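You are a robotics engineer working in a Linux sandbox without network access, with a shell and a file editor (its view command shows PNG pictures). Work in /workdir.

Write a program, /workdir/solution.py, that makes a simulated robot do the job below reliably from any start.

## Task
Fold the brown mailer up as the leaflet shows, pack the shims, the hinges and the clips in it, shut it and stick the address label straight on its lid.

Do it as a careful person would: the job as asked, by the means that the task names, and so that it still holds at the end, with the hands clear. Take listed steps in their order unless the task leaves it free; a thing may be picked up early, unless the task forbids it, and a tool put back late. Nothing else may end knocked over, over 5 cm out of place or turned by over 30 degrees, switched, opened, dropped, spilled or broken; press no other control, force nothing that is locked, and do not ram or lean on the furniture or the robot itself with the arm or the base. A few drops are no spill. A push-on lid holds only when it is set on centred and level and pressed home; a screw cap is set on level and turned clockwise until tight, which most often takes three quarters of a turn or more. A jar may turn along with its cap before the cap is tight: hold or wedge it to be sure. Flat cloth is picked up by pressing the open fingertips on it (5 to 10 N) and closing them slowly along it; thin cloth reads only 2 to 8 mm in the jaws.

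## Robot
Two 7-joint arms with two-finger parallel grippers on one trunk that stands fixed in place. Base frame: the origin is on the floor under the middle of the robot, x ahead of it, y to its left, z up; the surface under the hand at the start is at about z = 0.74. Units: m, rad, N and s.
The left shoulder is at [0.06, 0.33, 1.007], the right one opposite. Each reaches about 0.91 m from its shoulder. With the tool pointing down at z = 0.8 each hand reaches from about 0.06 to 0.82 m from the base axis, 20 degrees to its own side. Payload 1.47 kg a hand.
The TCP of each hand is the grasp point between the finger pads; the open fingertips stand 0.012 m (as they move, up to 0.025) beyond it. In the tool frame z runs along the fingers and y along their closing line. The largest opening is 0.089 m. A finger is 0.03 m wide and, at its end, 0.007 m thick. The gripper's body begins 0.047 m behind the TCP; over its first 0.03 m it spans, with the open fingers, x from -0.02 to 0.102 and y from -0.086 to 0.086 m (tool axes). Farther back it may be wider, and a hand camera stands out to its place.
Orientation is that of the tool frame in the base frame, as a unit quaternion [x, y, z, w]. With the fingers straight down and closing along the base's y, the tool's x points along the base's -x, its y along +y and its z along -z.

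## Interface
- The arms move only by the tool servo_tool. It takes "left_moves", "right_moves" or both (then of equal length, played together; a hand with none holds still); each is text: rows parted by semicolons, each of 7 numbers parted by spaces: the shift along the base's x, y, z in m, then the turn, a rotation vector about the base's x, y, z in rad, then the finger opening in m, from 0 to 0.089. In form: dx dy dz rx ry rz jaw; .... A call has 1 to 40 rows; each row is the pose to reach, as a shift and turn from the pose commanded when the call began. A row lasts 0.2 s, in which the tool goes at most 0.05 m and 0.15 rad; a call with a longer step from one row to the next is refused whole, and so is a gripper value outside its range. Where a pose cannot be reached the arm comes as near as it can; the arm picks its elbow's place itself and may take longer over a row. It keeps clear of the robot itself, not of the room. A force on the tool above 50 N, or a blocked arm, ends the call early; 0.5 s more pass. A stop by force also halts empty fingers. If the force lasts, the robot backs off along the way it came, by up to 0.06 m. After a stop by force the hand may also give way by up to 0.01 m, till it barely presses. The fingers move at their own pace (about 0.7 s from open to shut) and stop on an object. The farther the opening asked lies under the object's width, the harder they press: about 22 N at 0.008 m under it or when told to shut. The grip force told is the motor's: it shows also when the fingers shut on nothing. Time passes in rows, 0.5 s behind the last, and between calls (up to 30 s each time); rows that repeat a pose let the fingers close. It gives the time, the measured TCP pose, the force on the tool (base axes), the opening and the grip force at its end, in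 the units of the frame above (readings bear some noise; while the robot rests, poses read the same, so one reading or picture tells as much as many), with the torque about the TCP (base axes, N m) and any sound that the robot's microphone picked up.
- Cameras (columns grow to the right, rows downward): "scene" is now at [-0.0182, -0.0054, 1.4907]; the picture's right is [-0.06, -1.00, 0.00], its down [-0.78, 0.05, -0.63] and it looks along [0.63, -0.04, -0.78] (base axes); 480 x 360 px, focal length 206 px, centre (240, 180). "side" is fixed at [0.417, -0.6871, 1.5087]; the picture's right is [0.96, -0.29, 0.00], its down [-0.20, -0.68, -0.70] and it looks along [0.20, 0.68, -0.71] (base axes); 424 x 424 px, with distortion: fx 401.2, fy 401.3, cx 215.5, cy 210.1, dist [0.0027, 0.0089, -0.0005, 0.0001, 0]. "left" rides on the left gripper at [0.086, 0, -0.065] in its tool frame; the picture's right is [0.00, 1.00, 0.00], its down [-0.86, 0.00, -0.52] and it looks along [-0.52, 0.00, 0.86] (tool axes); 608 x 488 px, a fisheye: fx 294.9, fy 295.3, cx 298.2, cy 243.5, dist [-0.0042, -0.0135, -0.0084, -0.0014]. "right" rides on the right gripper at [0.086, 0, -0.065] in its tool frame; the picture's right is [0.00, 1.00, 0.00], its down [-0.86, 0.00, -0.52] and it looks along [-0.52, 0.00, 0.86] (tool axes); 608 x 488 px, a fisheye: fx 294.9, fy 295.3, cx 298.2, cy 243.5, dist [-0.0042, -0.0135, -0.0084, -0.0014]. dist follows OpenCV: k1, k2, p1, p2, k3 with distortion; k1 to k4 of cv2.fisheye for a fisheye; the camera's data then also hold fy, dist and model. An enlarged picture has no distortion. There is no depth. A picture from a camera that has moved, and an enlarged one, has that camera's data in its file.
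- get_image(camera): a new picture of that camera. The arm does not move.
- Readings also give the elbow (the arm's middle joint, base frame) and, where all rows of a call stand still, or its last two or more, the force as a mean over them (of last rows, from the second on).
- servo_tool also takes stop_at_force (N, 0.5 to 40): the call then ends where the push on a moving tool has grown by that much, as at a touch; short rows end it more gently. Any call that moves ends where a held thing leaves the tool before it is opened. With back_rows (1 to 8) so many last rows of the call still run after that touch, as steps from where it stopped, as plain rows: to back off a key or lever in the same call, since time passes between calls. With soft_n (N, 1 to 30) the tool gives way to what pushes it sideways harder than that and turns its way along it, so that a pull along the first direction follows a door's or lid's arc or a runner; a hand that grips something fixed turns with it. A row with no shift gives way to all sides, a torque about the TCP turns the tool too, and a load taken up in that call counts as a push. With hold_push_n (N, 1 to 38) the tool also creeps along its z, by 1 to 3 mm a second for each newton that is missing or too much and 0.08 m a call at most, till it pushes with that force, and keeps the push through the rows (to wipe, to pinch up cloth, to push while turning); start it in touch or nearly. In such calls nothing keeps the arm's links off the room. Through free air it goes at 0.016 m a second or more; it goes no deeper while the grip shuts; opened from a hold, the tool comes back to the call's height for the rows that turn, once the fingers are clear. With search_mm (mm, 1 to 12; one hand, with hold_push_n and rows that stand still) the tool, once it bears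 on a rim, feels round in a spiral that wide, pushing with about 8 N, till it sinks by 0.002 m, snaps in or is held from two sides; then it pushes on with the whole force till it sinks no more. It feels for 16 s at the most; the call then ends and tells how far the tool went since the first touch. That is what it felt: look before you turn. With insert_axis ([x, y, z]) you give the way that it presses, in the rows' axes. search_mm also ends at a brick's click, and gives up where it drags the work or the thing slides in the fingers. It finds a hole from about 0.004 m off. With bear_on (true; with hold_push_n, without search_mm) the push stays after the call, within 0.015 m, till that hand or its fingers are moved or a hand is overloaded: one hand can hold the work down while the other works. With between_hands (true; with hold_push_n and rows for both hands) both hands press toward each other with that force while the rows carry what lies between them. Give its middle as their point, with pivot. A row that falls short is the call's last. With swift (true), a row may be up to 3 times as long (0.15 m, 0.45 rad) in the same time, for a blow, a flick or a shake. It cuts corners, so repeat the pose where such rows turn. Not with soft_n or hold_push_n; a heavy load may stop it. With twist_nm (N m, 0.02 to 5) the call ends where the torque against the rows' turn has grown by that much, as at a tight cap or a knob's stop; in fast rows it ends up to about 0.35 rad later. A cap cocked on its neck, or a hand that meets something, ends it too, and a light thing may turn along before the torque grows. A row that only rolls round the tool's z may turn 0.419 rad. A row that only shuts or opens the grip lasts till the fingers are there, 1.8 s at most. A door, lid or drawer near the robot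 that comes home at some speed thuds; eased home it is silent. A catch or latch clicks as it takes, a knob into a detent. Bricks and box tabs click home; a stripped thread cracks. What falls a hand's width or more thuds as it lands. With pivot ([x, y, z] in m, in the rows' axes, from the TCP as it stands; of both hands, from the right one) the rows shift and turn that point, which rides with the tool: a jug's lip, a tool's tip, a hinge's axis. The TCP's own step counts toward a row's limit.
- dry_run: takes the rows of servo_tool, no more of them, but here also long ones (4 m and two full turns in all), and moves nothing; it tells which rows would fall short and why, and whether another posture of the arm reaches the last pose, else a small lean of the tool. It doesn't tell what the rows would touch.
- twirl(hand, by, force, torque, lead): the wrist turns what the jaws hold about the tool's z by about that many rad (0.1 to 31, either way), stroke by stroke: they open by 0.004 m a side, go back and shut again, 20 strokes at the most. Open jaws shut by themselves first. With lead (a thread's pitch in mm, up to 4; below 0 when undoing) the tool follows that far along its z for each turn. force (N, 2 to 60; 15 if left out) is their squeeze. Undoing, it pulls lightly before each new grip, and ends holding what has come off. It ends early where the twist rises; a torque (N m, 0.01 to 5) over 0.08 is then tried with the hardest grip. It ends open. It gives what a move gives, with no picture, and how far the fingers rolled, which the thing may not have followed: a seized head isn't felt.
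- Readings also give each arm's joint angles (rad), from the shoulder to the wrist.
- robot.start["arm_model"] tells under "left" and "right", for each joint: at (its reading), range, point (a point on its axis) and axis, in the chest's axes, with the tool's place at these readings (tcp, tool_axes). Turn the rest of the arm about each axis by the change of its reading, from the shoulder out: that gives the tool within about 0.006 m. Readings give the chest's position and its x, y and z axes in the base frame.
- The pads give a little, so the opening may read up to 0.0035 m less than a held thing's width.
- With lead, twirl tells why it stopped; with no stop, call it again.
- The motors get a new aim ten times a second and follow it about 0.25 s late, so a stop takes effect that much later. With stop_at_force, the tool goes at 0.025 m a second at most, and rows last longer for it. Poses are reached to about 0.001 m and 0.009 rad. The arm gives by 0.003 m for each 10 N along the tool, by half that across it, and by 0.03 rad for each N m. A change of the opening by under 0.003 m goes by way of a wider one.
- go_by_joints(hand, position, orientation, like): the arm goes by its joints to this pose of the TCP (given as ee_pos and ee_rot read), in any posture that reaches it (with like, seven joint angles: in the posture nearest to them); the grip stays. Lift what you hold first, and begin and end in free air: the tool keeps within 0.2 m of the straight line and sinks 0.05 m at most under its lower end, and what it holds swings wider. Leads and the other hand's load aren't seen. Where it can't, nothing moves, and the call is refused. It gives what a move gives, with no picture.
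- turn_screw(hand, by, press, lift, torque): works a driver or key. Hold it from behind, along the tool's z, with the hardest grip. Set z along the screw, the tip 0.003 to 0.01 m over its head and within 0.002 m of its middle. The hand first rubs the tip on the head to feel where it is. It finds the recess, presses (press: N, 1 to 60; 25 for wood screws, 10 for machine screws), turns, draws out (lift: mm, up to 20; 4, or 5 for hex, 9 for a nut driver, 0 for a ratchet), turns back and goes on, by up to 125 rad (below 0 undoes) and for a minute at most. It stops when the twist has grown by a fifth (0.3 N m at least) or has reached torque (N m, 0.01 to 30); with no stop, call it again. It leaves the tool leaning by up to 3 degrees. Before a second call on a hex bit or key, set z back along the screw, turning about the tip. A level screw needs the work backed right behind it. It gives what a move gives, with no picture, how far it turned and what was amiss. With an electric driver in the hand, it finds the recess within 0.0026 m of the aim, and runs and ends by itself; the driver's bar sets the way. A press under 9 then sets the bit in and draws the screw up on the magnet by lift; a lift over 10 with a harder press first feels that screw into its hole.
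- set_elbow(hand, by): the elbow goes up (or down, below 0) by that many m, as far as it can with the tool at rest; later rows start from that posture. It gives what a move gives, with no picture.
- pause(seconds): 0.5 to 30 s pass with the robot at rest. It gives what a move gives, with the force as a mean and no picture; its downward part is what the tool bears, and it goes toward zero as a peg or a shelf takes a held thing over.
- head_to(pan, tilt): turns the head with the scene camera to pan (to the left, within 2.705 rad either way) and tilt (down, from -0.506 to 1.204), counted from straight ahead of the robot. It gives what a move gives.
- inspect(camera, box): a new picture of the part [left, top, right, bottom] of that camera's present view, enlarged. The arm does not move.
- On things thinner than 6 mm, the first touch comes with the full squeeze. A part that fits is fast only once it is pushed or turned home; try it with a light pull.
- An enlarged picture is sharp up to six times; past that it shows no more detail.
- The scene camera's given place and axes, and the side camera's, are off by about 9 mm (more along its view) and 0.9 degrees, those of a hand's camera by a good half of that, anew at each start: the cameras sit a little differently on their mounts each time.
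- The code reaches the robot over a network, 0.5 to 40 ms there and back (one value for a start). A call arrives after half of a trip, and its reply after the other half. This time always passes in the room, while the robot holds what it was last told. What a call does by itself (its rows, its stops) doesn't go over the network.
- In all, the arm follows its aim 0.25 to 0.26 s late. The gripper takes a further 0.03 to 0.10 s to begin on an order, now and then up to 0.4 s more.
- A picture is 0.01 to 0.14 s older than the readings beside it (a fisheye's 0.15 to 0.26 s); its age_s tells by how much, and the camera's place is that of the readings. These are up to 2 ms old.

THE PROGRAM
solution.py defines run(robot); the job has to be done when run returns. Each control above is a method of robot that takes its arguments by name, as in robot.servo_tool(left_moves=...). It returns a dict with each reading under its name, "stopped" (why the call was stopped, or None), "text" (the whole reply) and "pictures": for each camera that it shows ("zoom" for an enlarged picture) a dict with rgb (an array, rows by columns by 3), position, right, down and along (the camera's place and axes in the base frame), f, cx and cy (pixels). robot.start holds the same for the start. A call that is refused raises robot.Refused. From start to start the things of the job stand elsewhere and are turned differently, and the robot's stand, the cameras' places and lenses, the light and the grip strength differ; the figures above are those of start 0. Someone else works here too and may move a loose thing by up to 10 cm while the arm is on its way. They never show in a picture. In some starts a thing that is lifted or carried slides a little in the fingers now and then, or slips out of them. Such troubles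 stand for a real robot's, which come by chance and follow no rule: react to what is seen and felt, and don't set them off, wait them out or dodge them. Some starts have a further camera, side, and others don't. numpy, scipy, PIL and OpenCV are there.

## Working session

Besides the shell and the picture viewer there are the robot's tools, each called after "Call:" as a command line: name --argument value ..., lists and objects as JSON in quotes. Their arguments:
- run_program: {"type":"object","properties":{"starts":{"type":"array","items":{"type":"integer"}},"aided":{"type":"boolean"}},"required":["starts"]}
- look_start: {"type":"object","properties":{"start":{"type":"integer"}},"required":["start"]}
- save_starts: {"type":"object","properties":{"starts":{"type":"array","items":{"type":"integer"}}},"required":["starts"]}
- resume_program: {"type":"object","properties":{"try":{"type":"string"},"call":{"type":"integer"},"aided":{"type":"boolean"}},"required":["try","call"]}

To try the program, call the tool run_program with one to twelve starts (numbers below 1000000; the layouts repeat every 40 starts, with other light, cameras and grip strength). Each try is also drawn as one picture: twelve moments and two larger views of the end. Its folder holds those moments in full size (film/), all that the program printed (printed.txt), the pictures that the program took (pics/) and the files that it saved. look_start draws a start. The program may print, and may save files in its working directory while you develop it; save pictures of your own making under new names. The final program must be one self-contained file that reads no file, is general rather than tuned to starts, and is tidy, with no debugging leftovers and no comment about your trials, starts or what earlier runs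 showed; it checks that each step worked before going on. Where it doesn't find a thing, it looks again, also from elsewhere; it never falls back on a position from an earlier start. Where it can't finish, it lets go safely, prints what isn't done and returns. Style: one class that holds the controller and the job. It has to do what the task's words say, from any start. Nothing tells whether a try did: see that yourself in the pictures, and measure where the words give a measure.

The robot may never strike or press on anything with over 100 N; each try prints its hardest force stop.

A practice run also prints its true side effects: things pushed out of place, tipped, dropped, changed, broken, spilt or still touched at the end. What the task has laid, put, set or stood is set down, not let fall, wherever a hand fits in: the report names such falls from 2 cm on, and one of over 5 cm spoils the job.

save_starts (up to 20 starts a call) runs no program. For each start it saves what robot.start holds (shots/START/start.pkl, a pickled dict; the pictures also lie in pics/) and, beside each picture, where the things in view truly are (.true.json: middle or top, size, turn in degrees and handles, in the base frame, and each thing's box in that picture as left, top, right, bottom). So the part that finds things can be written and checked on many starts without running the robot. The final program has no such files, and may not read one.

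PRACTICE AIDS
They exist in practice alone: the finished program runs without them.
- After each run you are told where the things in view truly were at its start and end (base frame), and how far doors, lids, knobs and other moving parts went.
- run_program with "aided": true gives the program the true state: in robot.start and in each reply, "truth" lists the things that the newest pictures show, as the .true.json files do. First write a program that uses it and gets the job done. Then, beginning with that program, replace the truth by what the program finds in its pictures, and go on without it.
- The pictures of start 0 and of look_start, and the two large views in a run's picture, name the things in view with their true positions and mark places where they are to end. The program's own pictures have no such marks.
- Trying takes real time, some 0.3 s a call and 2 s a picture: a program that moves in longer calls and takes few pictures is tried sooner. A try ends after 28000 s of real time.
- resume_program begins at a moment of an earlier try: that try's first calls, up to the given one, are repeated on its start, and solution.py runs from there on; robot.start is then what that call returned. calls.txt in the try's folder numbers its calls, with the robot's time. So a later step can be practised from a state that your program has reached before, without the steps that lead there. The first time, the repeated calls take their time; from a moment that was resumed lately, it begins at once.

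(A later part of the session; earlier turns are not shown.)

View /workdir/runs/103_start101/film.png

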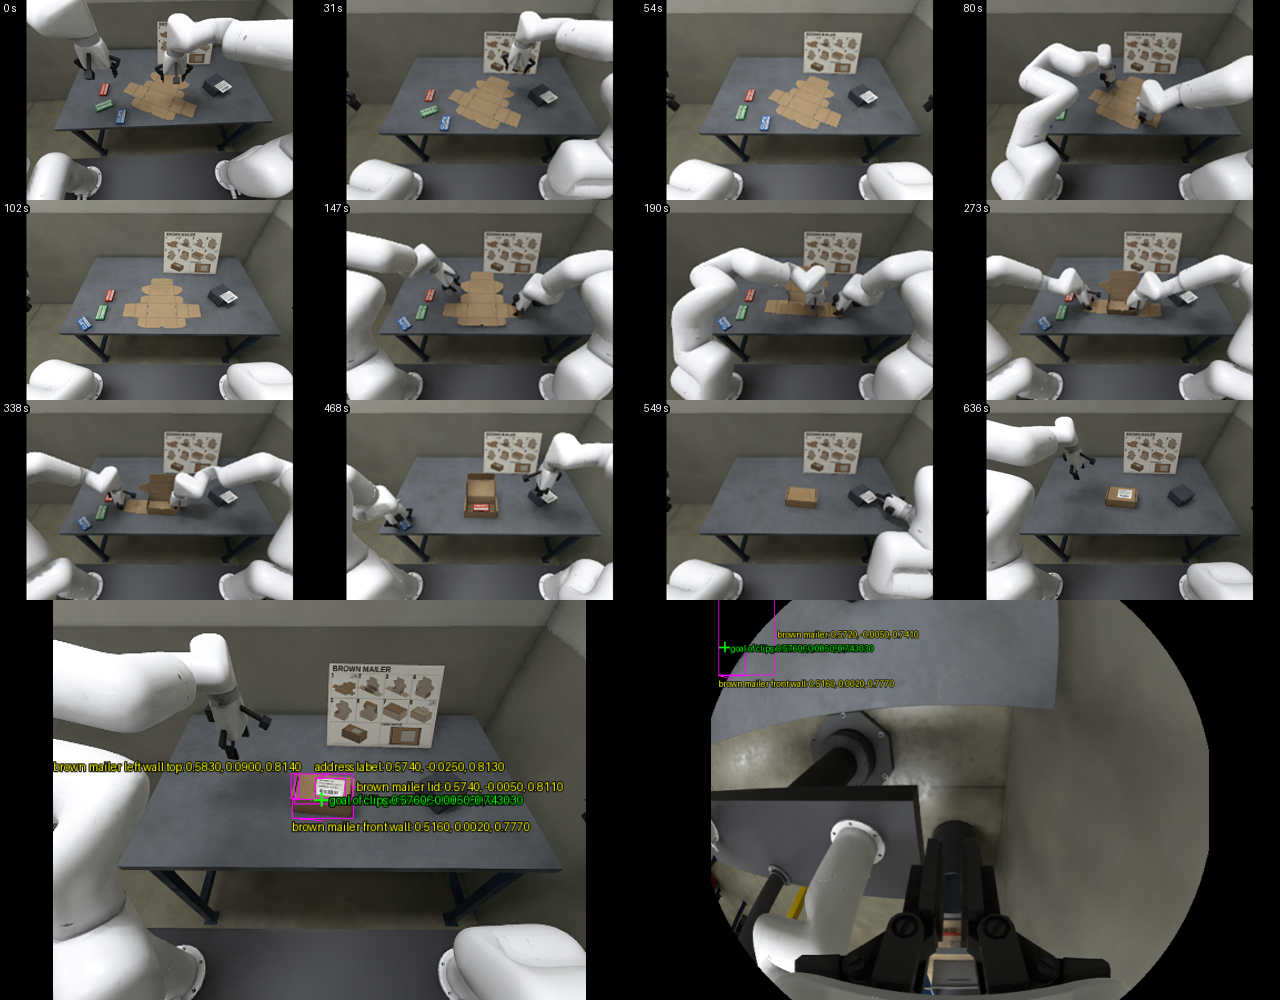

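```bash
cd /workdir; sed -n 1,430p solution.py
```

```text
"""Fold the mailer, pack the shims, hinges and clips in it, shut it and stick the address label on its lid.

Lengths are in mm and angles in degrees. The hands are led by waypoints in the frame of the thing that they work on:
u runs outward on the hand's own side, v away from the robot and z up from the table. A waypoint also holds the
hand's turn a, its leans lu and lv, its opening w, and the point (ox, oy) of the fingertips that is led.
A key with a leading d is a step from the waypoint before.
"""
import contextlib
import functools
import itertools
import re

import cv2
import numpy as np
from scipy.optimize import least_squares
from scipy.spatial.transform import Rotation as Rot

L, R = -1, 1
NAME = {L: 'left', R: 'right'}
TABLE = 740.0
SHOULDER = {L: np.array([60, 330]), R: np.array([60, -330])}
REACH = 715
KEYS = ('u', 'v', 'z', 'a', 'lu', 'lv', 'w', 'ox', 'oy')
D = dict

# Outline of the flat blank, anticlockwise: u runs along the box, v toward its lid, from the middle of its floor.
HALF = [(0, -117), (7.5, -120), (10.5, -127.3), (94.8, -127.3), (94.8, -125.3), (121, -123.8), (146, -109.5), (146, -56.8), (170.2, -56.8),
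        (177, -52.6), (247.1, -50), (247.1, -39), (249.4, -37), (249.4, -21), (247.1, -19), (247.1, 19), (249.4, 21), (249.4, 37),
        (247.1, 39), (247.1, 50), (177, 52.6), (170.2, 56.8), (146, 56.8), (146, 109.5), (121, 123.8), (94.8, 125.3), (96, 131.5),
        (106.5, 135), (117, 141), (135, 157), (149.7, 176), (149.7, 206.5), (87, 229), (82.3, 235.2), (82.3, 279), (79.7, 290),
        (71.7, 298.3), (60.5, 301)]
BLANK = np.array(HALF + [(-u, v) for u, v in HALF[::-1]])
OUTLINE = D(blank=BLANK, strips=BLANK[abs(BLANK[:, 1]) < 57])
# The room that the hands need round the blank while they fold it.
ZONE = np.array([(-280, -150), (280, -150), (325, -60), (325, 60), (280, 150), (170, 235), (95, 315), (-95, 315), (-215, 290),
                 (-215, 215), (-280, 150), (-325, 60), (-325, -60)])
NOTCH = np.array([154, 72.3])
PACKETS = ('shims', 'hinges', 'clips')
# Length, width, and the heights of foot and top over the table.
SIZE = D(blank=(0, 0, 0, 3), strips=(0, 0, 0, 3), tray=(199.6, 114, 0, 75), box=(199.6, 114, 0, 75), label=(90, 70, 75, 75.5),
         clips=(95, 52, 0, 16), hinges=(100, 50, 0, 16), shims=(110, 54, 0, 16))
# The parts of the half-folded mailer's outline that stand out against the table.
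PART = D(strips=lambda u, v: abs(u) > 150, tray=lambda u, v: v < 30)
# log(red / green) and log(blue / green), counted from the grey of the table.
HUE = D(card=(0.19, -0.29), clips=(-0.25, 0.27), hinges=(0.45, -0.1), shims=(-0.25, -0.22))
CELL = 4
GRID = np.stack(np.meshgrid(np.arange(160, 1160, CELL), np.arange(-1000, 1000, CELL), indexing='ij'), -1).astype(float)


def sind(a):
    return np.sin(np.radians(a))


def cosd(a):
    return np.cos(np.radians(a))


def turned(x=0, y=0, z=0):
    """Rotation matrix of a rotation vector in degrees."""
    return Rot.from_rotvec(np.radians([x, y, z])).as_matrix()


def between(a, b):
    """Rotation vector (rad) that takes orientation a to b."""
    return Rot.from_matrix(b @ a.T).as_rotvec()


def wrap(a, low=-180, span=360):
    return (a - low) % span + low


def steps(a, b, size):
    return np.linspace(a, b, int(np.ceil(abs(b - a) / size)) + 1)


def tip_length(w):
    """How far the fingertips stand beyond the TCP at opening w."""
    return np.sqrt(55 ** 2 - (w / 2 - 9) ** 2) - 30


def oblong(length, width):
    return np.array([(-1, -1), (1, -1), (1, 1), (-1, 1)]) * (length / 2, width / 2)


def outline(thing):
    return OUTLINE.get(thing, oblong(*SIZE[thing][:2]))


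def placed(points, place):
    """Points (u, v) of something that lies at (x, y, yaw), in the base frame."""
    return np.asarray(points) @ turned(z=place[2])[:2, :2].T + place[:2]


def standing(place):
    """Origin and axes of something that stands on the table at (x, y, yaw)."""
    return np.array([place[0], place[1], TABLE]), turned(z=place[2])


def drawn(polygons, shape=GRID.shape[:2], corner=GRID[0, 0]):
    """The cells of the table's map that these polygons cover."""
    cells = np.zeros(shape, np.uint8)
    for polygon in polygons:
        cv2.fillPoly(cells, [np.int32(np.round((polygon - corner)[:, ::-1] / CELL * 16))], 1, shift=4)
    return cells


def grown(cells, by):
    return cv2.dilate(np.uint8(cells), cv2.getStructuringElement(cv2.MORPH_ELLIPSE, (2 * round(by / CELL) + 1,) * 2))


def clearance(cells):
    """Distance of every cell of the map from the nearest of these cells."""
    return CELL * cv2.distanceTransform(np.uint8(cells == 0), cv2.DIST_L2, 5)


def lookup(cells, points):
    index = np.clip(np.round((points - GRID[0, 0]) / CELL).astype(int), 0, np.array(cells.shape) - 1)
    return cells[index[..., 0], index[..., 1]]


def largest(cells):
    """The convex hull of the largest patch on the map."""
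    rims = cv2.findContours(cv2.morphologyEx(np.uint8(cells), cv2.MORPH_OPEN, np.ones((3, 3))), cv2.RETR_EXTERNAL, cv2.CHAIN_APPROX_SIMPLE)[0]
    return cv2.convexHull(max(rims, key=cv2.contourArea))[:, 0, ::-1] * CELL + GRID[0, 0]


def apart(a, b):
    """How far two places differ, in mm; a degree counts as 2 mm."""
    return np.hypot(np.linalg.norm(a[:2] - b[:2]), 2 * wrap(a[2] - b[2], -90, 180))


def tries(trouble, count=3):
    """Loop a few times; a loop that is not left by then ends the job."""
    yield from range(count)
    raise RuntimeError(trouble)


def sampled(image, pixels, outside=np.nan):
    pixels = np.float32(pixels - 0.5)
    return cv2.remap(image, pixels[..., 0], pixels[..., 1], cv2.INTER_LINEAR, borderValue=(outside,) * 3)


class Job:
    def __init__(self, robot):
        self.robot = robot
        self.last = robot.start
        self.cmd = {h: self.pose(h) for h in NAME}
        self.jaw = {h: float(np.clip(self.width(h), 0, 89)) for h in NAME}
        self.offset = {h: (0, 0) for h in NAME}
        self.pressing = {}
        self.clicks = 0
        self.load = None
        self.todo = ['fold', 'pack', 'shut', 'label']
        self.mount = {camera: np.zeros(6) for camera in ('scene', *NAME.values())}
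        self.grey = {}
        self.at = {}
        self.frame((0, 0, -90))

    # ------------------------------------------------------------ controller

    def pose(self, h):
        return (1000 * np.array(self.last[NAME[h] + '_ee_pos']),
                Rot.from_quat(self.last[NAME[h] + '_ee_rot']).as_matrix())

    def width(self, h):
        return 1000 * self.last[NAME[h] + '_gripper_width']

    def force(self, h):
        """Force on the tool in the hand's own u, v, z."""
        f = self.last.get(NAME[h] + '_mean force', self.last[NAME[h] + '_ft_force'])
        return self.axes.T @ np.array(f) * [h, 1, 1]

    def frame(self, place):
        """Count waypoints from this (x, y, yaw) on the table."""
        self.place = np.array(place, float)
        self.origin, self.axes = standing(place)

    def point(self, u, v, z):
        return self.origin + self.axes @ [u, v, z]

    def tool(self, h, p):
        u, v, z, a, lu, lv, w, ox, oy = p
        rot = self.axes @ turned(lv, -h * lu) @ turned(z=-90 - h * a) @ np.diag([-1., 1, -1])
        return self.point(h * u, v, z) - rot @ [ox, h * oy, tip_length(w)], rot

    def waypoint(self, h, pose, w, offset):
        """The inverse of tool."""
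        rot = self.axes.T @ pose[1]
        axis = np.cross([0, 0, -1], rot[:, 2])
        size = np.linalg.norm(axis)
        lean = np.degrees(axis / max(size, 1e-9) * np.arctan2(size, -rot[2, 2]))
        x = turned(*-lean) @ rot[:, 0]
        a = wrap(np.degrees(np.arctan2(h * x[0], x[1])), -205 + h * wrap(self.place[2] + 90))
        q = self.axes.T @ (pose[0] - self.origin) + rot @ [offset[0], h * offset[1], tip_length(w)]
        return np.array([h * q[0], q[1], q[2], a, -h * lean[1], lean[0], w, *offset])

    def tip(self, h):
        return self.waypoint(h, self.pose(h), self.width(h), self.offset[h])

    def legs(self, h, ways):
        now, out = self.waypoint(h, self.cmd[h], self.jaw[h], self.offset[h]), []
        for way in ways:
            a = now.copy()
            a[7:] = way.get('ox', now[7]), way.get('oy', now[8])
            a[:3] = self.waypoint(h, self.tool(h, now), now[6], a[7:])[:3]
            now = np.array([way.get(k, a[i]) + way.get('d' + k, 0) for i, k in enumerate(KEYS)], float)
            out.append((a, now))
        self.offset[h] = tuple(now[7:])
        return out

    def go(self, moves, speed=45, turn=8, rest=0, **options):
        """Run each hand through its waypoints, at so many mm and degrees a row at most."""
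        moves = {h: [m] if isinstance(m, dict) else list(m) for h, m in moves.items()}
        count = max(map(len, moves.values()))
        legs = {h: self.legs(h, m + [{}] * (count - len(m))) for h, m in moves.items()}
        rows, jaw = {h: [] for h in legs}, dict(self.jaw)
        for k in range(count):
            n = 1
            for h in legs:
                a, b = legs[h][k]
                poses = [self.tool(h, a + (b - a) * t) for t in np.linspace(0, 1, 9)]
                for p, q in zip(poses, poses[1:]):
                    n = max(n, 8 * np.linalg.norm(q[0] - p[0]) / speed,
                            8 * np.degrees(np.linalg.norm(between(p[1], q[1]))) / turn)
            n = int(np.ceil(n - 1e-3))
            for h in legs:
                a, b = legs[h][k]
                for i in range(1, n + 1):
                    p = a + (b - a) * i / n
                    if i == n or min(abs(p[6] - jaw[h]), abs(p[6] - b[6])) >= 3.2:
                        jaw[h] = p[6]
                    rows[h].append((*self.tool(h, p), jaw[h]))
        return self.play({h: r + r[-1:] * rest for h, r in rows.items()}, **options)

    def text(self, h, rows):
        """Absolute rows (position, orientation, opening) as the servo takes them."""
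        return '; '.join(' '.join('%.5f' % x for x in [*(p - self.cmd[h][0]) / 1000, *between(self.cmd[h][1], rot), w / 1000])
                         for p, rot, w in rows)

    def play(self, rows, **options):
        """Send rows to the servo. False if they end early, at a touch that was asked for or because the load has slipped out."""
        stalls = 0
        while any(rows.values()):
            gap = int(max(max(np.linalg.norm(r[0][0] - self.cmd[h][0]) / 48,
                              np.linalg.norm(between(self.cmd[h][1], r[0][1])) / 0.146) for h, r in rows.items()))
            for h, r in rows.items():
                p, rot = self.cmd[h]
                turn = np.degrees(between(rot, r[0][1]))
                r[:0] = [(p + (r[0][0] - p) * t, turned(*turn * t) @ rot, r[0][2])
                         for t in np.arange(1, gap + 1) / (gap + 1)]
            n = 0
            while n < 40 and all(n < len(r) and np.linalg.norm(between(self.cmd[h][1], r[n][1])) < 2.9
                                 for h, r in rows.items()):
                n += 1
            self.last = self.robot.servo_tool(**{NAME[h] + '_moves': self.text(h, r[:n]) for h, r in rows.items()}, **options)
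            why, lines = self.last['stopped'] or '', self.last['text'].split('\n')
            short = ''.join(line for line in lines if 'out of reach' in line)
            if why or short:
                row = re.search(r'row (\d+)', why or short)
                n = min(n, int(row.group(1))) if row else n
            self.clicks += sum(line.count('click') for line in lines if line.startswith('heard'))
            for h, r in rows.items():
                free = np.linalg.norm(self.force(h)) < 1.8 and n == len(r)
                self.cmd[h] = self.pose(h) if why or short or free else r[n - 1][:2]
                self.jaw[h] = r[n - 1][2]
            holder = [h for h in self.pressing if h not in rows and NAME[h] + ' hand' in why]
            if self.load and not self.holds(self.load):
                self.load = None
                return False
            if holder:
                self.press_again(holder[0])
            elif why and 'stop_at_force' in options:
                return False
            elif why and 'held thing' not in why:
                raise RuntimeError('a move was cut short: ' + why)
            far = any(float(m) + 0.1 * float(rad) > 0.02 for m, rad in re.findall(r'short by ([\d.]+) m and ([\d.]+) rad', short))
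            stalls += bool(why or short) * (1 if why or far else 0.25)
            if stalls > 6:
                raise RuntimeError('the arm does not get where it should')
            rows = {h: r[n - bool(why or far):] for h, r in rows.items()}
        return True

    def forward(self, h, joints):
        """The tool's pose at these joint angles."""
        arm = self.robot.start['arm_model'][NAME[h]]
        tcp, rot = np.array(arm['tcp']), np.transpose(arm['tool_axes'])
        for angle, at, point, axis in reversed(list(zip(joints, arm['at'], arm['point'], arm['axis']))):
            turn = Rot.from_rotvec((angle - at) * np.array(axis)).as_matrix()
            tcp, rot = point + turn @ (tcp - point), turn @ rot
        chest = np.transpose(self.last['chest axes'])
        return 1000 * (self.last['chest position'] + chest @ tcp), chest @ rot

    def swing(self, h, position, rot, like):
        """Go to a pose by the joints, in the posture nearest to the one given. False if the robot finds no way."""
        try:
            self.last = self.robot.go_by_joints(hand=NAME[h], position=(np.array(position) / 1000).tolist(),
                                                orientation=Rot.from_matrix(rot).as_quat().tolist(), like=list(map(float, like)))
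        except self.robot.Refused:
            return False
        self.cmd[h] = self.pose(h)
        return not self.last['stopped']

    def unwind(self, h, goal):
        """Swing the arm into its plain posture, with the tool straight down at the goal; if need be, part of the way first."""
        heading = 0.85 * np.arctan2(*(goal[:2] - SHOULDER[h])[::-1])
        plain = np.array([heading, 0, 0, 1.6, 0, 1.6, heading])
        for attempt in tries('an arm does not get out of the way', 7):
            if self.swing(h, goal, np.diag([1., -1, -1]), plain):
                break
            now = np.array(self.last[NAME[h] + '_joint angles'])
            part = now + (plain - now) * (0.3, 0.5, 0.2)[attempt % 3]
            position, rot = self.forward(h, part)
            self.swing(h, (*position[:2], max(position[2], TABLE + 230)), rot, part)

    def aside(self, hands=(L, R), x=300):
        """Raise the hands and take them out of the scene camera's view."""
        self.frame((0, 0, -90))
        for h in hands:
            if np.linalg.norm(self.pose(h)[0] - (x, -540 * h, 1050)) > 25:
                self.rise(h, 230)
                self.unwind(h, (x, -540 * h, 1050))

    def upright(self, h):
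        """Take a leaning hand aside. It first swings upright over the table's middle, where no wall is near."""
        self.frame((0, 0, -90))
        with contextlib.suppress(RuntimeError):
            self.go({h: [D(z=240), D(u=230, v=560)]})
        self.unwind(h, (500, -230 * h, 1030))
        self.aside((h,))

    def rise(self, h, z):
        """Lift the hand to at least that height; a far-stretched one comes nearer as it rises."""
        at = self.tip(h)
        if at[2] < z:
            inward = SHOULDER[h] - self.pose(h)[0][:2]
            back = inward @ self.axes[:2, :2] * max(0, 1 - 670 / np.linalg.norm(inward)) * (z > 120)
            self.go({h: [D(z=max(at[2], min(z, 120))), D(z=z, du=h * back[0], dv=back[1])]})

    # ------------------------------------------------------------ pictures

    def project(self, picture, points):
        """The pixels at which a picture shows these points of the base frame."""
        mount = self.mount[picture['camera']]
        axes = np.array([picture['right'], picture['down'], picture['along']])
        q = ((points - 1000 * np.array(picture['position'])) @ axes.T - mount[:3]) @ turned(*mount[3:])
        if picture.get('model') == 'fisheye':
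            r = np.hypot(q[..., :1], q[..., 1:2]) + 1e-9
            t = np.arctan2(r, q[..., 2:])
            flat = q[..., :2] / r * t * np.polyval([*picture['dist'][::-1], 1], np.minimum(t, 1.2) ** 2)
        else:
            flat = q[..., :2] / np.maximum(q[..., 2:], 1)
        return flat * [picture['f'], picture.get('fy', picture['f'])] + [picture['cx'], picture['cy']]

    def from_above(self, picture, image, z, outside=np.nan):
        """An image laid onto the table's map, at height z."""
        return sampled(image, self.project(picture, np.dstack([GRID, np.full(GRID.shape[:2], TABLE + z)])), outside)

    def develop(self, picture, camera):
        """Add each pixel's hue and whiteness. A camera's first picture of table and card gives its colour cast."""
        picture = D(picture, camera=camera)
        light = np.log(np.float32(picture['rgb']) + 4)
        if camera not in self.grey:
            seen = self.from_above(picture, light, 0)[(abs(GRID - (620, -50)) < (200, 480)).all(-1)]
            seen = seen[seen.min(1) > np.log(50)]
            warm = seen[:, 0] - seen[:, 2]
            grey = np.median(seen[warm < np.quantile(warm, 0.4)], 0)
            self.grey[camera] = grey + np.median(seen[warm > np.quantile(warm, 0.88), 0]) - grey[0]
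        light -= self.grey[camera]
        picture['hue'] = light[..., ::2] - light[..., 1:2]
        picture['white'] = np.clip((np.exp(light.min(-1)) - 0.65) / 0.3, 0, 1)
        picture['lit'] = picture['rgb'].max(-1) > 22
        return picture

    def tint(self, picture, thing):
        """How much each pixel has the thing's colour, from 0 to 1."""
        if thing == 'label':
            return np.float32(picture['white'])
        r, b = HUE.get(thing, HUE['card'])
        like = (picture['hue'] @ (r, b) - 1.3 * abs(picture['hue'] @ (b, -r))) / (r * r + b * b)
        return np.float32(np.clip(like, 0, 1) * picture['lit'])

    def likeness(self, picture, thing):
        """The thing's tint, with the print and the glare on it filled in."""
        like = self.tint(picture, thing)
        if thing in PACKETS:
            like = np.maximum(like, 0.7 * picture['white'])
        if thing in (*PACKETS, 'label'):
            rims = cv2.findContours(np.uint8(like > 0.5), cv2.RETR_EXTERNAL, cv2.CHAIN_APPROX_SIMPLE)[0]
            inside = cv2.erode(cv2.drawContours(np.zeros(like.shape, np.uint8), rims, -1, 1, -1), np.ones((3, 3)))
            like = np.maximum(like, 0.7 * inside)
        return np.float32(like)

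    def search(self, picture, thing, near=None):
        """The place at which the thing's outline best covers its colour, anywhere or within reach of a place."""
        n = int(np.linalg.norm(outline(thing), axis=1).max() / CELL) + 7
        z = SIZE[thing][3] - 3 * (thing in PACKETS)
        like = np.pad(self.from_above(picture, self.likeness(picture, thing), z, 0.4) - 0.4, n)
        tint = np.pad(self.from_above(picture, self.tint(picture, thing), z, 0), n)
        middle, reach = ((650, 0), (420, 850)) if near is None else (near[:2], 150)
        allowed = (abs(GRID - middle) < reach).all(-1)
        best = -np.inf, None
        for yaw in range(-180, 180 if thing == 'blank' else 0, 5):
            shape = drawn([placed(outline(thing), np.array([0, 0, yaw]))], (2 * n + 1,) * 2, -n * CELL)
            score = cv2.matchTemplate(like, np.float32(2.0 * shape - grown(shape, 20)), cv2.TM_CCORR)
            if thing in PACKETS:
                score += cv2.matchTemplate(tint, np.float32(shape), cv2.TM_CCORR)
            score *= allowed
            if score.max() > best[0]:
                best = score.max(), np.array([*GRID[np.unravel_index(score.argmax(), score.shape)], yaw])
        return best[1]

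    def rim(self, picture, thing, pose):
        """Points along the thing's silhouette, in its own frame, and the way that it runs at each."""
        flat, (low, high) = outline(thing), SIZE[thing][2:]
        if thing in OUTLINE:
            eye = pose[1].T @ (1000 * np.array(picture['position']) - pose[0])
            sides = [(a, b, low if (b - a) @ (eye[1] - a[1], a[0] - eye[0]) < 0 else high) for a, b in zip(flat, np.roll(flat, -1, 0))]
            sides = [(np.append(a, z), np.append(b, z)) for a, b, z in sides]
        else:
            corners = np.array([(*p, z) for p in flat for z in (low, high)])
            seen = (corners @ pose[1].T + pose[0] - 1000 * np.array(picture['position']))
            seen = seen @ np.array([picture['right'], picture['down'], picture['along']]).T
            hull = corners[cv2.convexHull(np.float32(seen[:, :2] / seen[:, 2:]), clockwise=True, returnPoints=False)[:, 0]]
            sides = zip(hull, np.roll(hull, -1, 0))
        points = [(a + (b - a) * s / length, (b - a) / length) for a, b in sides for length in [np.linalg.norm(b - a)]
                  if length > 9 for s in steps(4, length - 4, 4)]
        return np.array([p for p in points if thing not in PART or PART[thing](*p[0][:2])]).transpose(1, 0, 2)

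    def edges(self, picture, thing, pose, reach):
        """For points on the silhouette, the nearest edge within so many pixels: points, pixels, normals, share found."""
```

```bash
cd /workdir; sed -n 431,860p solution.py
```

```text
        points, ways = self.rim(picture, thing, pose)
        pixels, ahead = (self.project(picture, p @ pose[1].T + pose[0]) for p in (points, points + ways))
        normals = (ahead - pixels)[:, ::-1] * (-1, 1)
        normals /= np.linalg.norm(normals, axis=1, keepdims=True)
        shifts = np.arange(-reach - 3, reach + 3.1, 0.5)
        if thing not in picture:
            picture[thing] = self.likeness(picture, thing)
        line = sampled(picture[thing], pixels[:, None] + shifts[:, None] * normals[:, None])
        windows = np.lib.stride_tricks.sliding_window_view(line, 13, 1)
        inner, outer = windows[..., :3].mean(-1), windows[..., -3:].mean(-1)
        step = np.nan_to_num(windows[..., :6].mean(-1) - windows[..., 7:].mean(-1), nan=-1)
        best = np.arange(len(points)), (step - 0.1 * abs(shifts[6:-6]) / reach).argmax(1)
        inner, outer, step = inner[best], outer[best], step[best]
        good = (step > 0.3) & (inner > 0.55) & (outer < 0.35)
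        shift = shifts[6:-6][best[1]] + 6.5 * ((windows[best].mean(1) - outer) / np.maximum(inner - outer, 0.1) - 0.5) - 0.3
        return points[good], (pixels + shift[:, None] * normals)[good], normals[good], good.mean()

    def misses(self, picture, edges, pose):
        points, pixels, normals, _ = edges
        return ((self.project(picture, points @ pose[1].T + pose[0]) - pixels) * normals).sum(1)

    def fit(self, picture, thing, guess):
        """Move the guess until the silhouette lies on the picture's edges; also tells the share of it that does."""
        for pixels in (16, 8, 4, 2):
            edges = self.edges(picture, thing, standing(guess), pixels)
            guess = least_squares(lambda x: np.append(self.misses(picture, edges, standing(x)), 0.05 * (x - guess)),
                                  guess, loss='cauchy', f_scale=pixels / 3, x_scale='jac').x
        return guess, edges[3]

    def calibrate(self, pictures, near):
        """Find how the cameras truly sit on their mounts, from pictures of the flat blank."""
        places = [self.fit(p, 'blank', self.search(p, 'blank', near))[0] for p in pictures]
        x = np.concatenate([places[0], *self.mount.values()])
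        doubt = np.concatenate([[100] * 3] + [np.repeat([6, 0.6] if c == 'scene' else [3.5, 0.35], 3) for c in self.mount])
        for reach in (6, 3, 1.5):
            edges = [self.edges(p, 'blank', standing(at), reach) for p, at in zip(pictures, places)]
            def misses(x):
                self.mount.update(zip(self.mount, x[3:].reshape(-1, 6)))
                return np.concatenate([self.misses(p, e, standing(x)) for p, e in zip(pictures, edges)])
            for loss in ('linear', 'cauchy')[reach < 6:]:
                x = least_squares(lambda x: np.append(misses(x), np.repeat(x[3:] / doubt[3:], 4)), x, loss=loss, f_scale=reach / 2, x_scale=doubt).x
            error = np.median(abs(misses(x)))
            places = [x[:3]] * len(pictures)
        return x[:3], error

    def look(self, camera, place=None, span=700):
        """A new picture; from the scene camera also one enlarged to so many mm round a place."""
        if place is None:
            self.last = self.robot.pause(seconds=0.5)
            return self.develop(self.robot.get_image(camera=camera)['pictures'][camera], camera)
        middle = np.array([place[0], place[1], TABLE + 30])
        pixel, beside = self.project(self.view, np.array([middle, middle + np.multiply(self.view['right'], span / 2)]))
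        half, size = (beside - pixel)[0] * np.array([1, 0.75]), self.view['rgb'].shape[1::-1]
        pixel = np.clip(pixel, half, size - half)
        box = np.round([*pixel - half, *pixel + half]).astype(int).tolist()
        return self.develop(self.robot.inspect(camera=camera, box=box)['pictures']['zoom'], camera)

    def spot(self, thing, camera='scene', least=0.7):
        """Look for a thing round its last place, and note where it is if it is seen."""
        near = self.at[thing]
        if camera == 'scene':
            picture = self.look(camera, placed((0, 85), near), 720) if thing == 'blank' else self.look(camera, near, 460)
        else:
            picture = self.look(camera)
        place, share = self.fit(picture, thing, self.search(picture, thing, near))
        if share > least:
            self.at[thing] = place
        return share > least

    def find(self, thing, hands=(L, R)):
        """Search the whole table for a thing; where it doesn't show, move the arms and search again."""
        for x in (300, 420, 200):
            self.aside(hands, x)
            if x != 300 or self.last['clock'] != self.view['clock']:
                self.overview()
            self.at[thing] = self.search(self.view, thing)
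            if self.spot(thing, least=0.4 if thing == 'blank' else 0.75):
                return
        raise RuntimeError('I cannot see the ' + thing)

    def overview(self):
        self.view = D(self.look('scene'), clock=self.last['clock'])

    def track(self, thing, *free):
        """Take the free hands out of the view and set the frame anew on the mailer, which the work shifts a little.
        Returns how far it has moved."""
        before = self.at['mailer']
        for out in tries('I cannot see the mailer'):
            for h in free:
                self.rise(h, 100 + 60 * out)
            if free:
                self.go({h: D(u=max(self.tip(h)[0], 270 + 40 * out)) for h in free})
            self.picture = self.look('scene', before, (640 if thing == 'strips' else 460) + 120 * out)
            place, share = self.fit(self.picture, thing, before)
            if share < 0.7:
                guess = self.search(self.picture, thing, before)
                guess[2] = wrap(guess[2], before[2] - 90, 180)
                place, share = max((place, share), self.fit(self.picture, thing, guess), key=lambda fit: fit[1])
            if share > (0.35 if thing == 'strips' else 0.5):
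                self.at['mailer'] = place
                self.frame(place)
                return apart(before, place)

    def shows(self, picture, thing, points):
        """The share of these points (u, v, z) at which the picture has the thing's colour."""
        pixels = self.project(picture, np.array([self.point(*p) for p in points]))
        return np.mean(sampled(self.tint(picture, thing), pixels[None], 0) > 0.5)

    def settle_in(self):
        """Map the table, and calibrate all cameras on the blank."""
        self.last = self.robot.head_to(pan=0, tilt=0.9)
        self.aside()
        self.overview()
        self.find('blank')
        pictures = [self.look('scene', placed((0, 85), self.at['blank']))]
        x, y = placed((0, 85), self.at['blank'])
        self.frame((min(x, 620), np.clip(y, -120, 120), -90))
        for a, u in ((50, 130), (-60, 170), (-160, 130)):
            self.go({h: D(u=u, v=0, z=240, a=a, lu=0, lv=0, w=89, ox=0, oy=0) for h in NAME})
            pictures += [self.look(camera) for camera in NAME.values()]
        self.at['blank'], error = self.calibrate(pictures, self.at['blank'])
        if error > 0.5:
            raise RuntimeError('the cameras disagree about the blank')
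        hue = self.from_above(self.view, cv2.blur(self.view['hue'], (3, 3)), 0)
        hidden = grown(drawn([placed(BLANK, self.at['blank'])]), 30) & (GRID[..., 0] > max(self.at['blank'][0], x))
        self.table = drawn([largest((abs(hue) < 0.06).all(-1) | hidden)])
        self.leaflet = drawn([largest(self.table & (self.from_above(self.view, self.view['white'], 0) > 0.3))])

    # ------------------------------------------------------------ making room

    def fixtures(self):
        """The map's cells under the leaflet and the label's feeder."""
        return self.leaflet | drawn([placed(oblong(120, 118) + (0, 48), self.at['label'])])

    def covers(self, packets):
        return drawn([placed(outline(name), self.at[name]) for name in packets])

    def workplace(self):
        """Where to fold: square to the robot, as central as the table and what stands on it allow."""
        blocked, inside = grown(self.fixtures(), 10), clearance(self.table == 0)
        borne = [(-250, -15), (250, -15), (-95, -57), (95, -57), (154, -80), (-440, 120)]
        spots = [np.array([x, y, np.degrees(np.arctan2(max(y, 0), x)) - 90]) for x in range(440, 570, 10) for y in range(-160, 230, 10)]
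        for place in sorted(spots, key=lambda p: np.hypot(2 * (p[0] - 490), p[1])):
            if not (drawn([placed(ZONE, place)]) & blocked).any() and lookup(inside, placed(borne, place)).min() > 25:
                return place
        raise RuntimeError('there is no room to fold the mailer')

    def route(self, start, goal):
        """A way to slide the blank (shift, turn about its middle, shift), as a list of places, and its first grip:
        the notch that the left hand takes, and how many of the places that grip serves."""
        room, inside = clearance(self.fixtures()), clearance(self.table == 0)
        hand_room = np.minimum(room, clearance(self.leaflet) - 30)
        packets = [clearance(self.covers([name])) for name in PACKETS]
        rim = np.concatenate([np.linspace(a, b, int(np.linalg.norm(b - a) / 15) + 1, False) for a, b in zip(BLANK, np.roll(BLANK, -1, 0))])
        notches = NOTCH * np.array([(-1, 1), (-1, -1), (1, 1), (1, -1)])
        first, last = placed((0, 85), start), placed((0, 85), goal)
        turn, best = wrap(goal[2] - start[2]), (np.inf, None)
        vias = [first] + [last + d for d in itertools.product(range(-80, 121, 40), range(-120, 121, 30))]
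        for via, turn in itertools.product(vias, {turn, turn - 360 * np.sign(turn) * (abs(turn) > 120)}):
            keys = np.array([(*first, 0), (*via, 0), (*via, turn), (*last, turn)]) + (0, 0, start[2])
            path = np.concatenate([np.linspace(a, b, int(np.linalg.norm((b - a) / (12, 12, 3))) + 1, False)
                                   for a, b in zip(keys, keys[1:])] + [keys[3:]])
            rots = Rot.from_euler('z', path[:, 2:], degrees=True).as_matrix()[:, :2, :2].transpose(0, 2, 1)
            path[:, :2] -= (0, 85) @ rots
            edge = rim @ rots + path[:, None, :2]
            gap = lookup(room, edge).min(1)
            fine = True
            tips = {h: -h * notches @ rots + path[:, None, :2] for h in NAME}
            for h, tip in tips.items():
                fine &= (lookup(hand_room, tip) > 55) & (lookup(inside, tip) > 10) & (np.linalg.norm(tip - SHOULDER[h], axis=-1) < REACH)
            fine &= tips[L][..., 1] - tips[R][..., 1] > 110
            grips, done = [], 0
            while done < len(path) - 1 and len(grips) < 5:
                serves = np.cumprod(fine[done:], 0).sum(0)
                grips.append((notches[serves.argmax()], serves.max()))
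                done += max(serves.max() - 1, 0)
            cost = (len(path) + 15 * len(grips) + 0.1 * np.sum(np.maximum(20 - gap, 0) ** 2)
                    + 12 * sum(lookup(cells, edge).min() < 14 for cells in packets))
            if done == len(path) - 1 and gap.min() >= min(gap[0], 8) and cost < best[0]:
                best = cost, (path, *grips[0])
        if best[1] is None:
            raise RuntimeError('there is no way to slide the blank into place')
        return best[1]

    def slide(self, path, notch):
        """Set a closed hand into two opposite notches of the blank, and carry it along the path between them."""
        self.frame(path[0])
        half = (path[-1][2] - path[0][2]) / 2
        turn = wrap(path[0][2] + 90)
        def at(h, z, off=0):
            u, v = (notch + off * np.sign(notch)) * (-1, -h)
            a = wrap(-h * (turn + half), -110, 180) + h * (turn + half)
            return D(u=u, v=v, z=z, a=a, lu=0, lv=0, w=0, ox=0, oy=0)
        self.go({h: [at(h, 125, 6), at(h, 45, 6)] for h in NAME})
        if not self.spot('blank', least=0.3) or apart(self.at['blank'], path[0]) > 4:
            return
        self.go({h: at(h, 6, 6) for h in NAME})
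        self.go({h: [at(h, 0.2, 6), at(h, 0.2)] for h in NAME}, speed=2.5)
        height = {h: 0.2 for h in NAME}
        with contextlib.suppress(RuntimeError):
            for stretch in np.array_split(path[1:], (len(path) + 3) // 5):
                rows = {h: [] for h in NAME}
                for place in stretch:
                    self.frame(place)
                    for h in NAME:
                        rows[h].append((*self.tool(h, [at(h, height[h])[k] for k in KEYS]), 0))
                self.play(rows, stop_at_force=12)
                if any(np.linalg.norm(self.force(h)[:2]) > 10 + self.force(h)[2] for h in NAME):
                    break
                for h in NAME:
                    height[h] += 0.6 if self.force(h)[2] > 5 else -0.4 * (self.tip(h)[2] > 1.2)
            self.go({h: D(at(h, 1.5, 3), a=self.tip(h)[3]) for h in NAME}, stop_at_force=12)
        self.go({h: D(z=60) for h in NAME})

    def parking(self, name, busy, yaws):
        """The nearest free place for a packet outside the busy cells."""
        taken = grown(self.table == 0, 25) | grown(busy, 22) | grown(self.fixtures(), 70) | grown(self.covers(set(PACKETS) - {name}), 32)
        reach = np.linalg.norm(GRID - SHOULDER[L], axis=-1)
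        options = []
        for yaw in yaws:
            shape = drawn([placed(outline(name), np.array([0, 0, yaw]))], (41, 41), -20 * CELL)
            free = GRID[(cv2.dilate(taken, shape) == 0) & (reach > 300) & (reach < REACH - 25) & (GRID[..., 1] > 100)]
            options += [np.array([*free[i], yaw]) for i in np.argsort(np.linalg.norm(free - self.at[name][:2], axis=1))[:1]]
        if not options:
            raise RuntimeError('there is no room to lay the %s aside' % name)
        return min(options, key=lambda place: np.linalg.norm(place[:2] - self.at[name][:2]))

    def arrange(self):
        """Lay aside the packets that are in the way, then slide the blank to the workplace."""
        self.find('label')
        goal, slid = self.workplace(), False
        self.at['workplace'] = goal
        for _ in range(14):
            for thing in ('blank', *PACKETS):
                self.find(thing)
            there = slid and np.linalg.norm((self.at['blank'] - goal)[:2]) < 8 and abs(wrap(self.at['blank'][2] - goal[2])) < 2
            path, notch, count = ([goal], None, 0) if there else self.route(self.at['blank'], goal)
            busy = drawn([placed(ZONE, goal)] + [placed(shape, p) for p in path for shape in (BLANK, oblong(*2 * NOTCH + 50))])
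            near = grown(busy, 8)
            astray = [name for name in PACKETS if (self.covers([name]) & near).any()
                      or np.linalg.norm(self.at[name][:2] - SHOULDER[L]) > REACH]
            if astray:
                name = max(astray, key=lambda name: self.at[name][1])
                self.lay_aside(name, busy)
            elif there:
                self.at['mailer'] = self.at['blank']
                return
            else:
                self.slide(path[:count], notch)
                slid = True
        raise RuntimeError('the blank does not come into place')

    # ------------------------------------------------------------ pressing and lifting card

    def deeper(self, h, u, v, depth):
        """The aim that presses straight down: a loaded arm gives way outward from its shoulder."""
        d = self.axes.T @ (np.append(SHOULDER[h], TABLE) - self.point(h * u, v, 0))
        d = d[:2] / np.linalg.norm(d[:2]) * 0.43 * depth
        return D(u=u + h * d[0], v=v + d[1])

    def press(self, h, **at):
        """Hold the flat card down with the open fingertips."""
        z = 3 + 15 * sind(abs(at.get('lu', 0)))
        self.go({h: [D(z=max(self.tip(h)[2], 45)), D({'lu': 0, 'lv': 0, 'w': 89, **at}, ox=0, oy=0), D(z=z + 20)]})
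        self.pressing[h] = at['u'], at['v']
        self.go({h: [D(z=z + 3), D(z=z), D(self.deeper(h, *self.pressing[h], 6), z=z - 6)]}, speed=5)
        self.press_again(h)

    def press_again(self, h):
        self.bear(h, *self.pressing[h], 28)

    def let_go(self, h, z=60):
        del self.pressing[h]
        at = self.tip(h)
        self.go({h: [D(u=at[0], v=at[1], z=at[2] + 1), D(dz=4), D(dz=10), D(z=z)]}, speed=20)

    def ease(self, h, lift):
        """Take the push off a hand, without letting it slide."""
        u, v, z = self.tip(h)[:3]
        self.go({h: D(u=u, v=v, z=z + lift)})

    def bear(self, h, u, v, force, lowest=-20):
        """Push straight down at a place until the hand bears that force or has come that low."""
        for _ in range(12):
            at = self.tip(h)
            down = min((force - self.force(h)[2]) / 2.3, at[2] - lowest, 6)
            if down < 1:
                break
            aim = self.deeper(h, u, v, down * (self.force(h)[2] > 3))
            self.go({h: D(du=aim['u'] - at[0], dv=aim['v'] - at[1], dz=-down)}, speed=4)

    def follow(self, h, path, **options):
        """Run a path whose u, v, z count from its first point, which is where the hand aims now."""
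        self.go({h: [{**{k: x for k, x in b.items() if k not in 'uvz'}, **{'d' + k: b[k] - a[k] for k in 'uvz' if k in b}}
                     for a, b in zip(path, path[1:])]}, **options)

    def peel(self, h, edge, out, a, w, length, bias):
        """Lift a free edge off the table. One finger bears on the edge and raises it by friction,
        while the hand rolls and turns the other finger in below it."""
        edge, out = np.array(edge, float), np.array(out, float)
        face = -15 * np.sign(out @ [sind(a), cosd(a)])
        across = -np.array([cosd(a), -sind(a)]) * np.sign(-face)
        half, lift = w / 2 + 3.3, 12
        start = edge - across * half + 4 * out
        roll = -across * np.degrees(np.arcsin((lift - 2.5) / (2 * half + 3)))
        path = [D(u=bias * out[0], v=bias * out[1], z=0)]
        for z in (0, 0, 0, 2, 4, 7, lift):
            back, lean = -out * z * z / 2 / length, roll * max(0, z - 2.5) / (lift - 2.5)
            path.append(D(u=back[0], v=back[1], z=z, lu=lean[0], lv=lean[1]))
        for _ in tries('an edge of the card does not lift', 5):
            self.go({h: [D(u=start[0], v=start[1], z=40, a=a + 4.5, lu=0, lv=0, w=w, ox=face, oy=-np.sign(face) * half), D(z=3)]})
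            self.go({h: D(z=0.1)}, speed=1.5)
            for step in (2, *[1.1] * 8):
                self.go({h: D(du=-step * out[0], dv=-step * out[1], z=0.1)}, speed=1.5)
                if self.force(h) @ (*out, -0.55 * (self.force(h)[2] > 0)) > 2.2:
                    break
            self.follow(h, path, turn=5, rest=2)
            if self.force(h)[:2] @ out > 1.2:
                self.go({h: D(da=-5.5)})
                return roll
            self.go({h: D(du=10 * out[0], dv=10 * out[1], dz=5)})

    # ------------------------------------------------------------ folding

    def crease_first(self, h):
        """With the back wall held flat, swing the front edge up: both long creases take a set."""
        self.go({-h: D(u=0, v=108, z=45, a=0, lu=0, lv=0, w=89, ox=0, oy=0), h: D(u=0, v=-150, z=60, a=-175, lu=0, lv=0, w=36, ox=0, oy=0)})
        self.press(-h, u=0, v=108, a=0)
        floor = list(itertools.product(range(0, 81, 10), (-40, -25, -10), [3]))
        for _ in tries('the front edge does not lift', 5):
            roll = self.peel(h, (0, -127.3), (0, -1), -180, 36, 183, 2.5)
            path = []
            for back in steps(3, 54, 4):
                both = back + np.interp(back, [3, 10, 25, 45, 66], [1, 8, 20, 32, 40])
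                path.append(D(v=np.interp(back, [3, 15], [0, 1.5]) - 111 * cosd(back) - 72 * cosd(both),
                              z=111 * sind(back) + 72 * sind(both),
                              lu=np.interp(back, [3, 40], [roll[0], -25]), lv=np.interp(back, [20, 54], [0, 14])))
            self.follow(h, path)
            flat = self.shows(self.look('scene', self.place, 460), 'card', floor)
            self.go({h: [D(dv=-60, dz=-10), D(v=-155, z=110, lu=0, lv=0)]})
            if flat < 0.3:
                break
        self.go({h: [D(u=160, v=-130, z=130, a=-150), D(u=230, v=-20, a=-120)]})
        self.let_go(-h, 100)

    def crease_hard(self, h, u, sign, reach):
        """Press a wall that lies folded to 138 degrees further down, so that it will stand upright."""
        at = lambda t: (sign * (55.5 + 65 * cosd(t) + 1.5 * sind(t)) + reach, 1.5 + 65 * sind(t) - 1.5 * cosd(t))
        aim = lambda t, depth: D(self.deeper(h, u, at(t)[0], depth), z=at(t)[1] - depth)
        depth = 15
        self.go({h: [aim(142, 5), aim(148, 11), aim(156, depth)]}, speed=7)
        for _ in range(4):
            missing = self.tip(h)[2] - at(155)[1]
            if missing < 1 or self.force(h)[2] > 34.5:
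                break
            depth += min(missing, 4)
            self.go({h: aim(156, depth)}, speed=7)
        self.go({h: [aim(150, 4), aim(145, 0), aim(136, 0)]}, speed=10)

    def raise_back(self, h):
        arc = lambda t: D(u=55, v=55.5 + 205 * cosd(t) + 15 * sind(t), z=205 * sind(t) - 15 * cosd(t), lu=-50, ox=0)
        slide = lambda s, lean: D(u=np.interp(lean, [0, 50], [40, 65]), v=62 + s * cosd(137), z=3 + s * sind(137), lu=-lean, ox=-15)
        self.go({h: [D(u=125, v=250, z=90, a=-90, lu=-50, lv=0, w=0, ox=0, oy=0), D(z=16), D(u=55)]})
        self.go({h: [arc(t) for t in steps(12, 134, 9)] + [slide(170, 45), slide(65, 0)]})
        self.crease_hard(h, 40, 1, 6.5)
        self.go({h: [slide(170, 45)] + [arc(t) for t in steps(134, 100, 9) ] + [arc(t) for t in steps(94, 76, 4.5)] + [D(u=200)]})

    def raise_front(self, h):
        def arc(t):
            if t < 90:
                return D(v=-55.5 - 72 * cosd(t), z=max(72 * sind(t) - 12, 3), lv=np.interp(t, [30, 70], [15, 0]))
            return D(v=-55.5 - 64 * cosd(t), z=64 * sind(t) + 2)
        self.go({h: [D(u=130, v=-140, z=100, a=-150, lu=0), D(u=-65, v=-140, z=60, a=-180, lu=0, lv=15, w=0, ox=-15, oy=0), D(z=24), D(z=15), D(z=11)]
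                 + [arc(t) for t in steps(20, 138, 8)]})
        self.crease_hard(h, -65, -1, -6)
        self.go({h: [arc(t) for t in (126, 116, 108, 100, 94, 88, 82, 76)] + [D(v=-110, z=100)]})

    def fold_back_ear(self, h):
        """Sweep the ear round its crease from under the lid's wing, almost flat onto its wall."""
        at = lambda u, v, z, out=0, fore=16, a=-90: D(u=u, v=v, z=z, lu=-out, lv=fore, a=a)
        self.go({h: [D(at(200, 95, 80, 30, -10, -170), w=0, ox=15, oy=0), at(135, 92, 14, 50, -10, -170), at(135, 54, 14, 50, -10, -170),
                     at(129, 38, 15, 50, -8, -170), at(120, 27, 17, 50, -4, -170), at(111, 21, 19, 48, 5, -165),
                     at(105, 20, 18, 28, 18, -125), at(98, 20, 14), at(56, 22, 10), at(40, 38, 10, 0, 23)]})
        self.go({h: [at(46, 26, 10, 0, 18), at(60, 20, 10), at(88, 18, 11), at(114, 18, 12, 5), at(170, 10, 90, 5, 10)]})

    def stand_back_wall(self, h):
        """Push the lid's wing forward and ease it back: the wall then rests as upright as it can."""
        self.go({h: [D(u=215, v=60, z=120, a=-90, lu=-66, lv=0, w=0, ox=0, oy=0), D(u=195, v=160), D(u=132), D(v=100, z=130), D(v=58, z=135)]})
        self.go({h: D(v=98, z=133)}, speed=8)
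        self.go({h: [D(u=200, v=105)]})

    def fold_front_ear(self, h):
        at = lambda u, v, z, fore=0: D(u=u, v=v, z=z, lu=-18, lv=fore)
        self.go({h: [D(at(190, -110, 90), a=-180, w=0, ox=0, oy=0), at(135, -108, 12, 15), at(135, -68, 12, 15), at(130, -46, 12, 15),
                     at(118, -29, 13, 12), at(106, -20, 13), at(90, -19, 11), at(56, -19, 10), at(44, -30, 10, -5)]})
        self.go({h: [at(50, -20, 9), at(90, -19, 10), at(116, -19, 12), at(170, -19, 80)]})

    def pinch_ears(self, h):
        """Pinch the tips of both ears, and hold the blank down by them."""
        self.go({h: [D(u=205, v=-10, z=100, lu=0, w=44, ox=0, oy=0), D(a=-180, lv=6), D(u=102, v=0), D(z=20), D(u=95.5, w=30), D(w=0)]}, rest=1)
        if not 1.5 < self.width(h) < 8:
            raise RuntimeError('the ears are not in the jaws')
        self.bear(h, 95.5, 0, 12, self.tip(h)[2] - 5)

    def side_edge(self, k):
        """Where the hand leads a rising side, from flat (k = 0) to upright with its top turned in (k = 4)."""
        outer, top = (np.interp(k, range(5), x) for x in ([4, 10, 30, 60, 88], [1, 6, 20, 35, 45]))
        both = outer + top
        r = 78 - np.interp(both, [40, 90, 130], [0, 8, 18])
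        way = D(u=98.3 + 72 * cosd(outer) + r * cosd(both),
                z=72 * sind(outer) + r * sind(both) - np.interp(both, [5, 40, 90, 110], [0, 10, 5, 0]))
        if k <= 2:
            return D(way, lv=np.interp(both, [5, 40], [-9.3, 0]))
        t = k / 2 - 1
        w = 52 + 23 * t
        return D(way, v=29 * (1 - t), a=-90 - 90 * t, lu=-18 * t, lv=7 * t, w=w, ox=15 * (1 - t), oy=w / 2 + 3.3 * (1 + t))

    def raise_side(self, h):
        """Swing a side most of the way up, turning the hand so that its jaws will straddle the wall."""
        self.peel(h, (250.5, 0), (1, 0), -90, 52, 150, 1)
        self.follow(h, [self.side_edge(k) for k in steps(0, 2, 0.25)])
        self.go({h: [self.side_edge(k / 3) for k in (7, 8, 9, 10)]})

    def tip_over(self, h):
        """Bring the side upright and start its inner wall down between the long walls."""
        self.go({h: [self.side_edge(11 / 3), self.side_edge(4), D(u=54, z=84, w=58, oy=29)]})
        for _ in tries('a side does not fit between the walls', 4):
            if self.go({h: D(u=56, v=0, z=52, w=46, lu=-10, oy=23)}, speed=25, stop_at_force=9):
                break
            self.go({h: D(u=54, v=3, dz=2), -h: D(dv=-1.5, dz=3 * (h == R))})
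```

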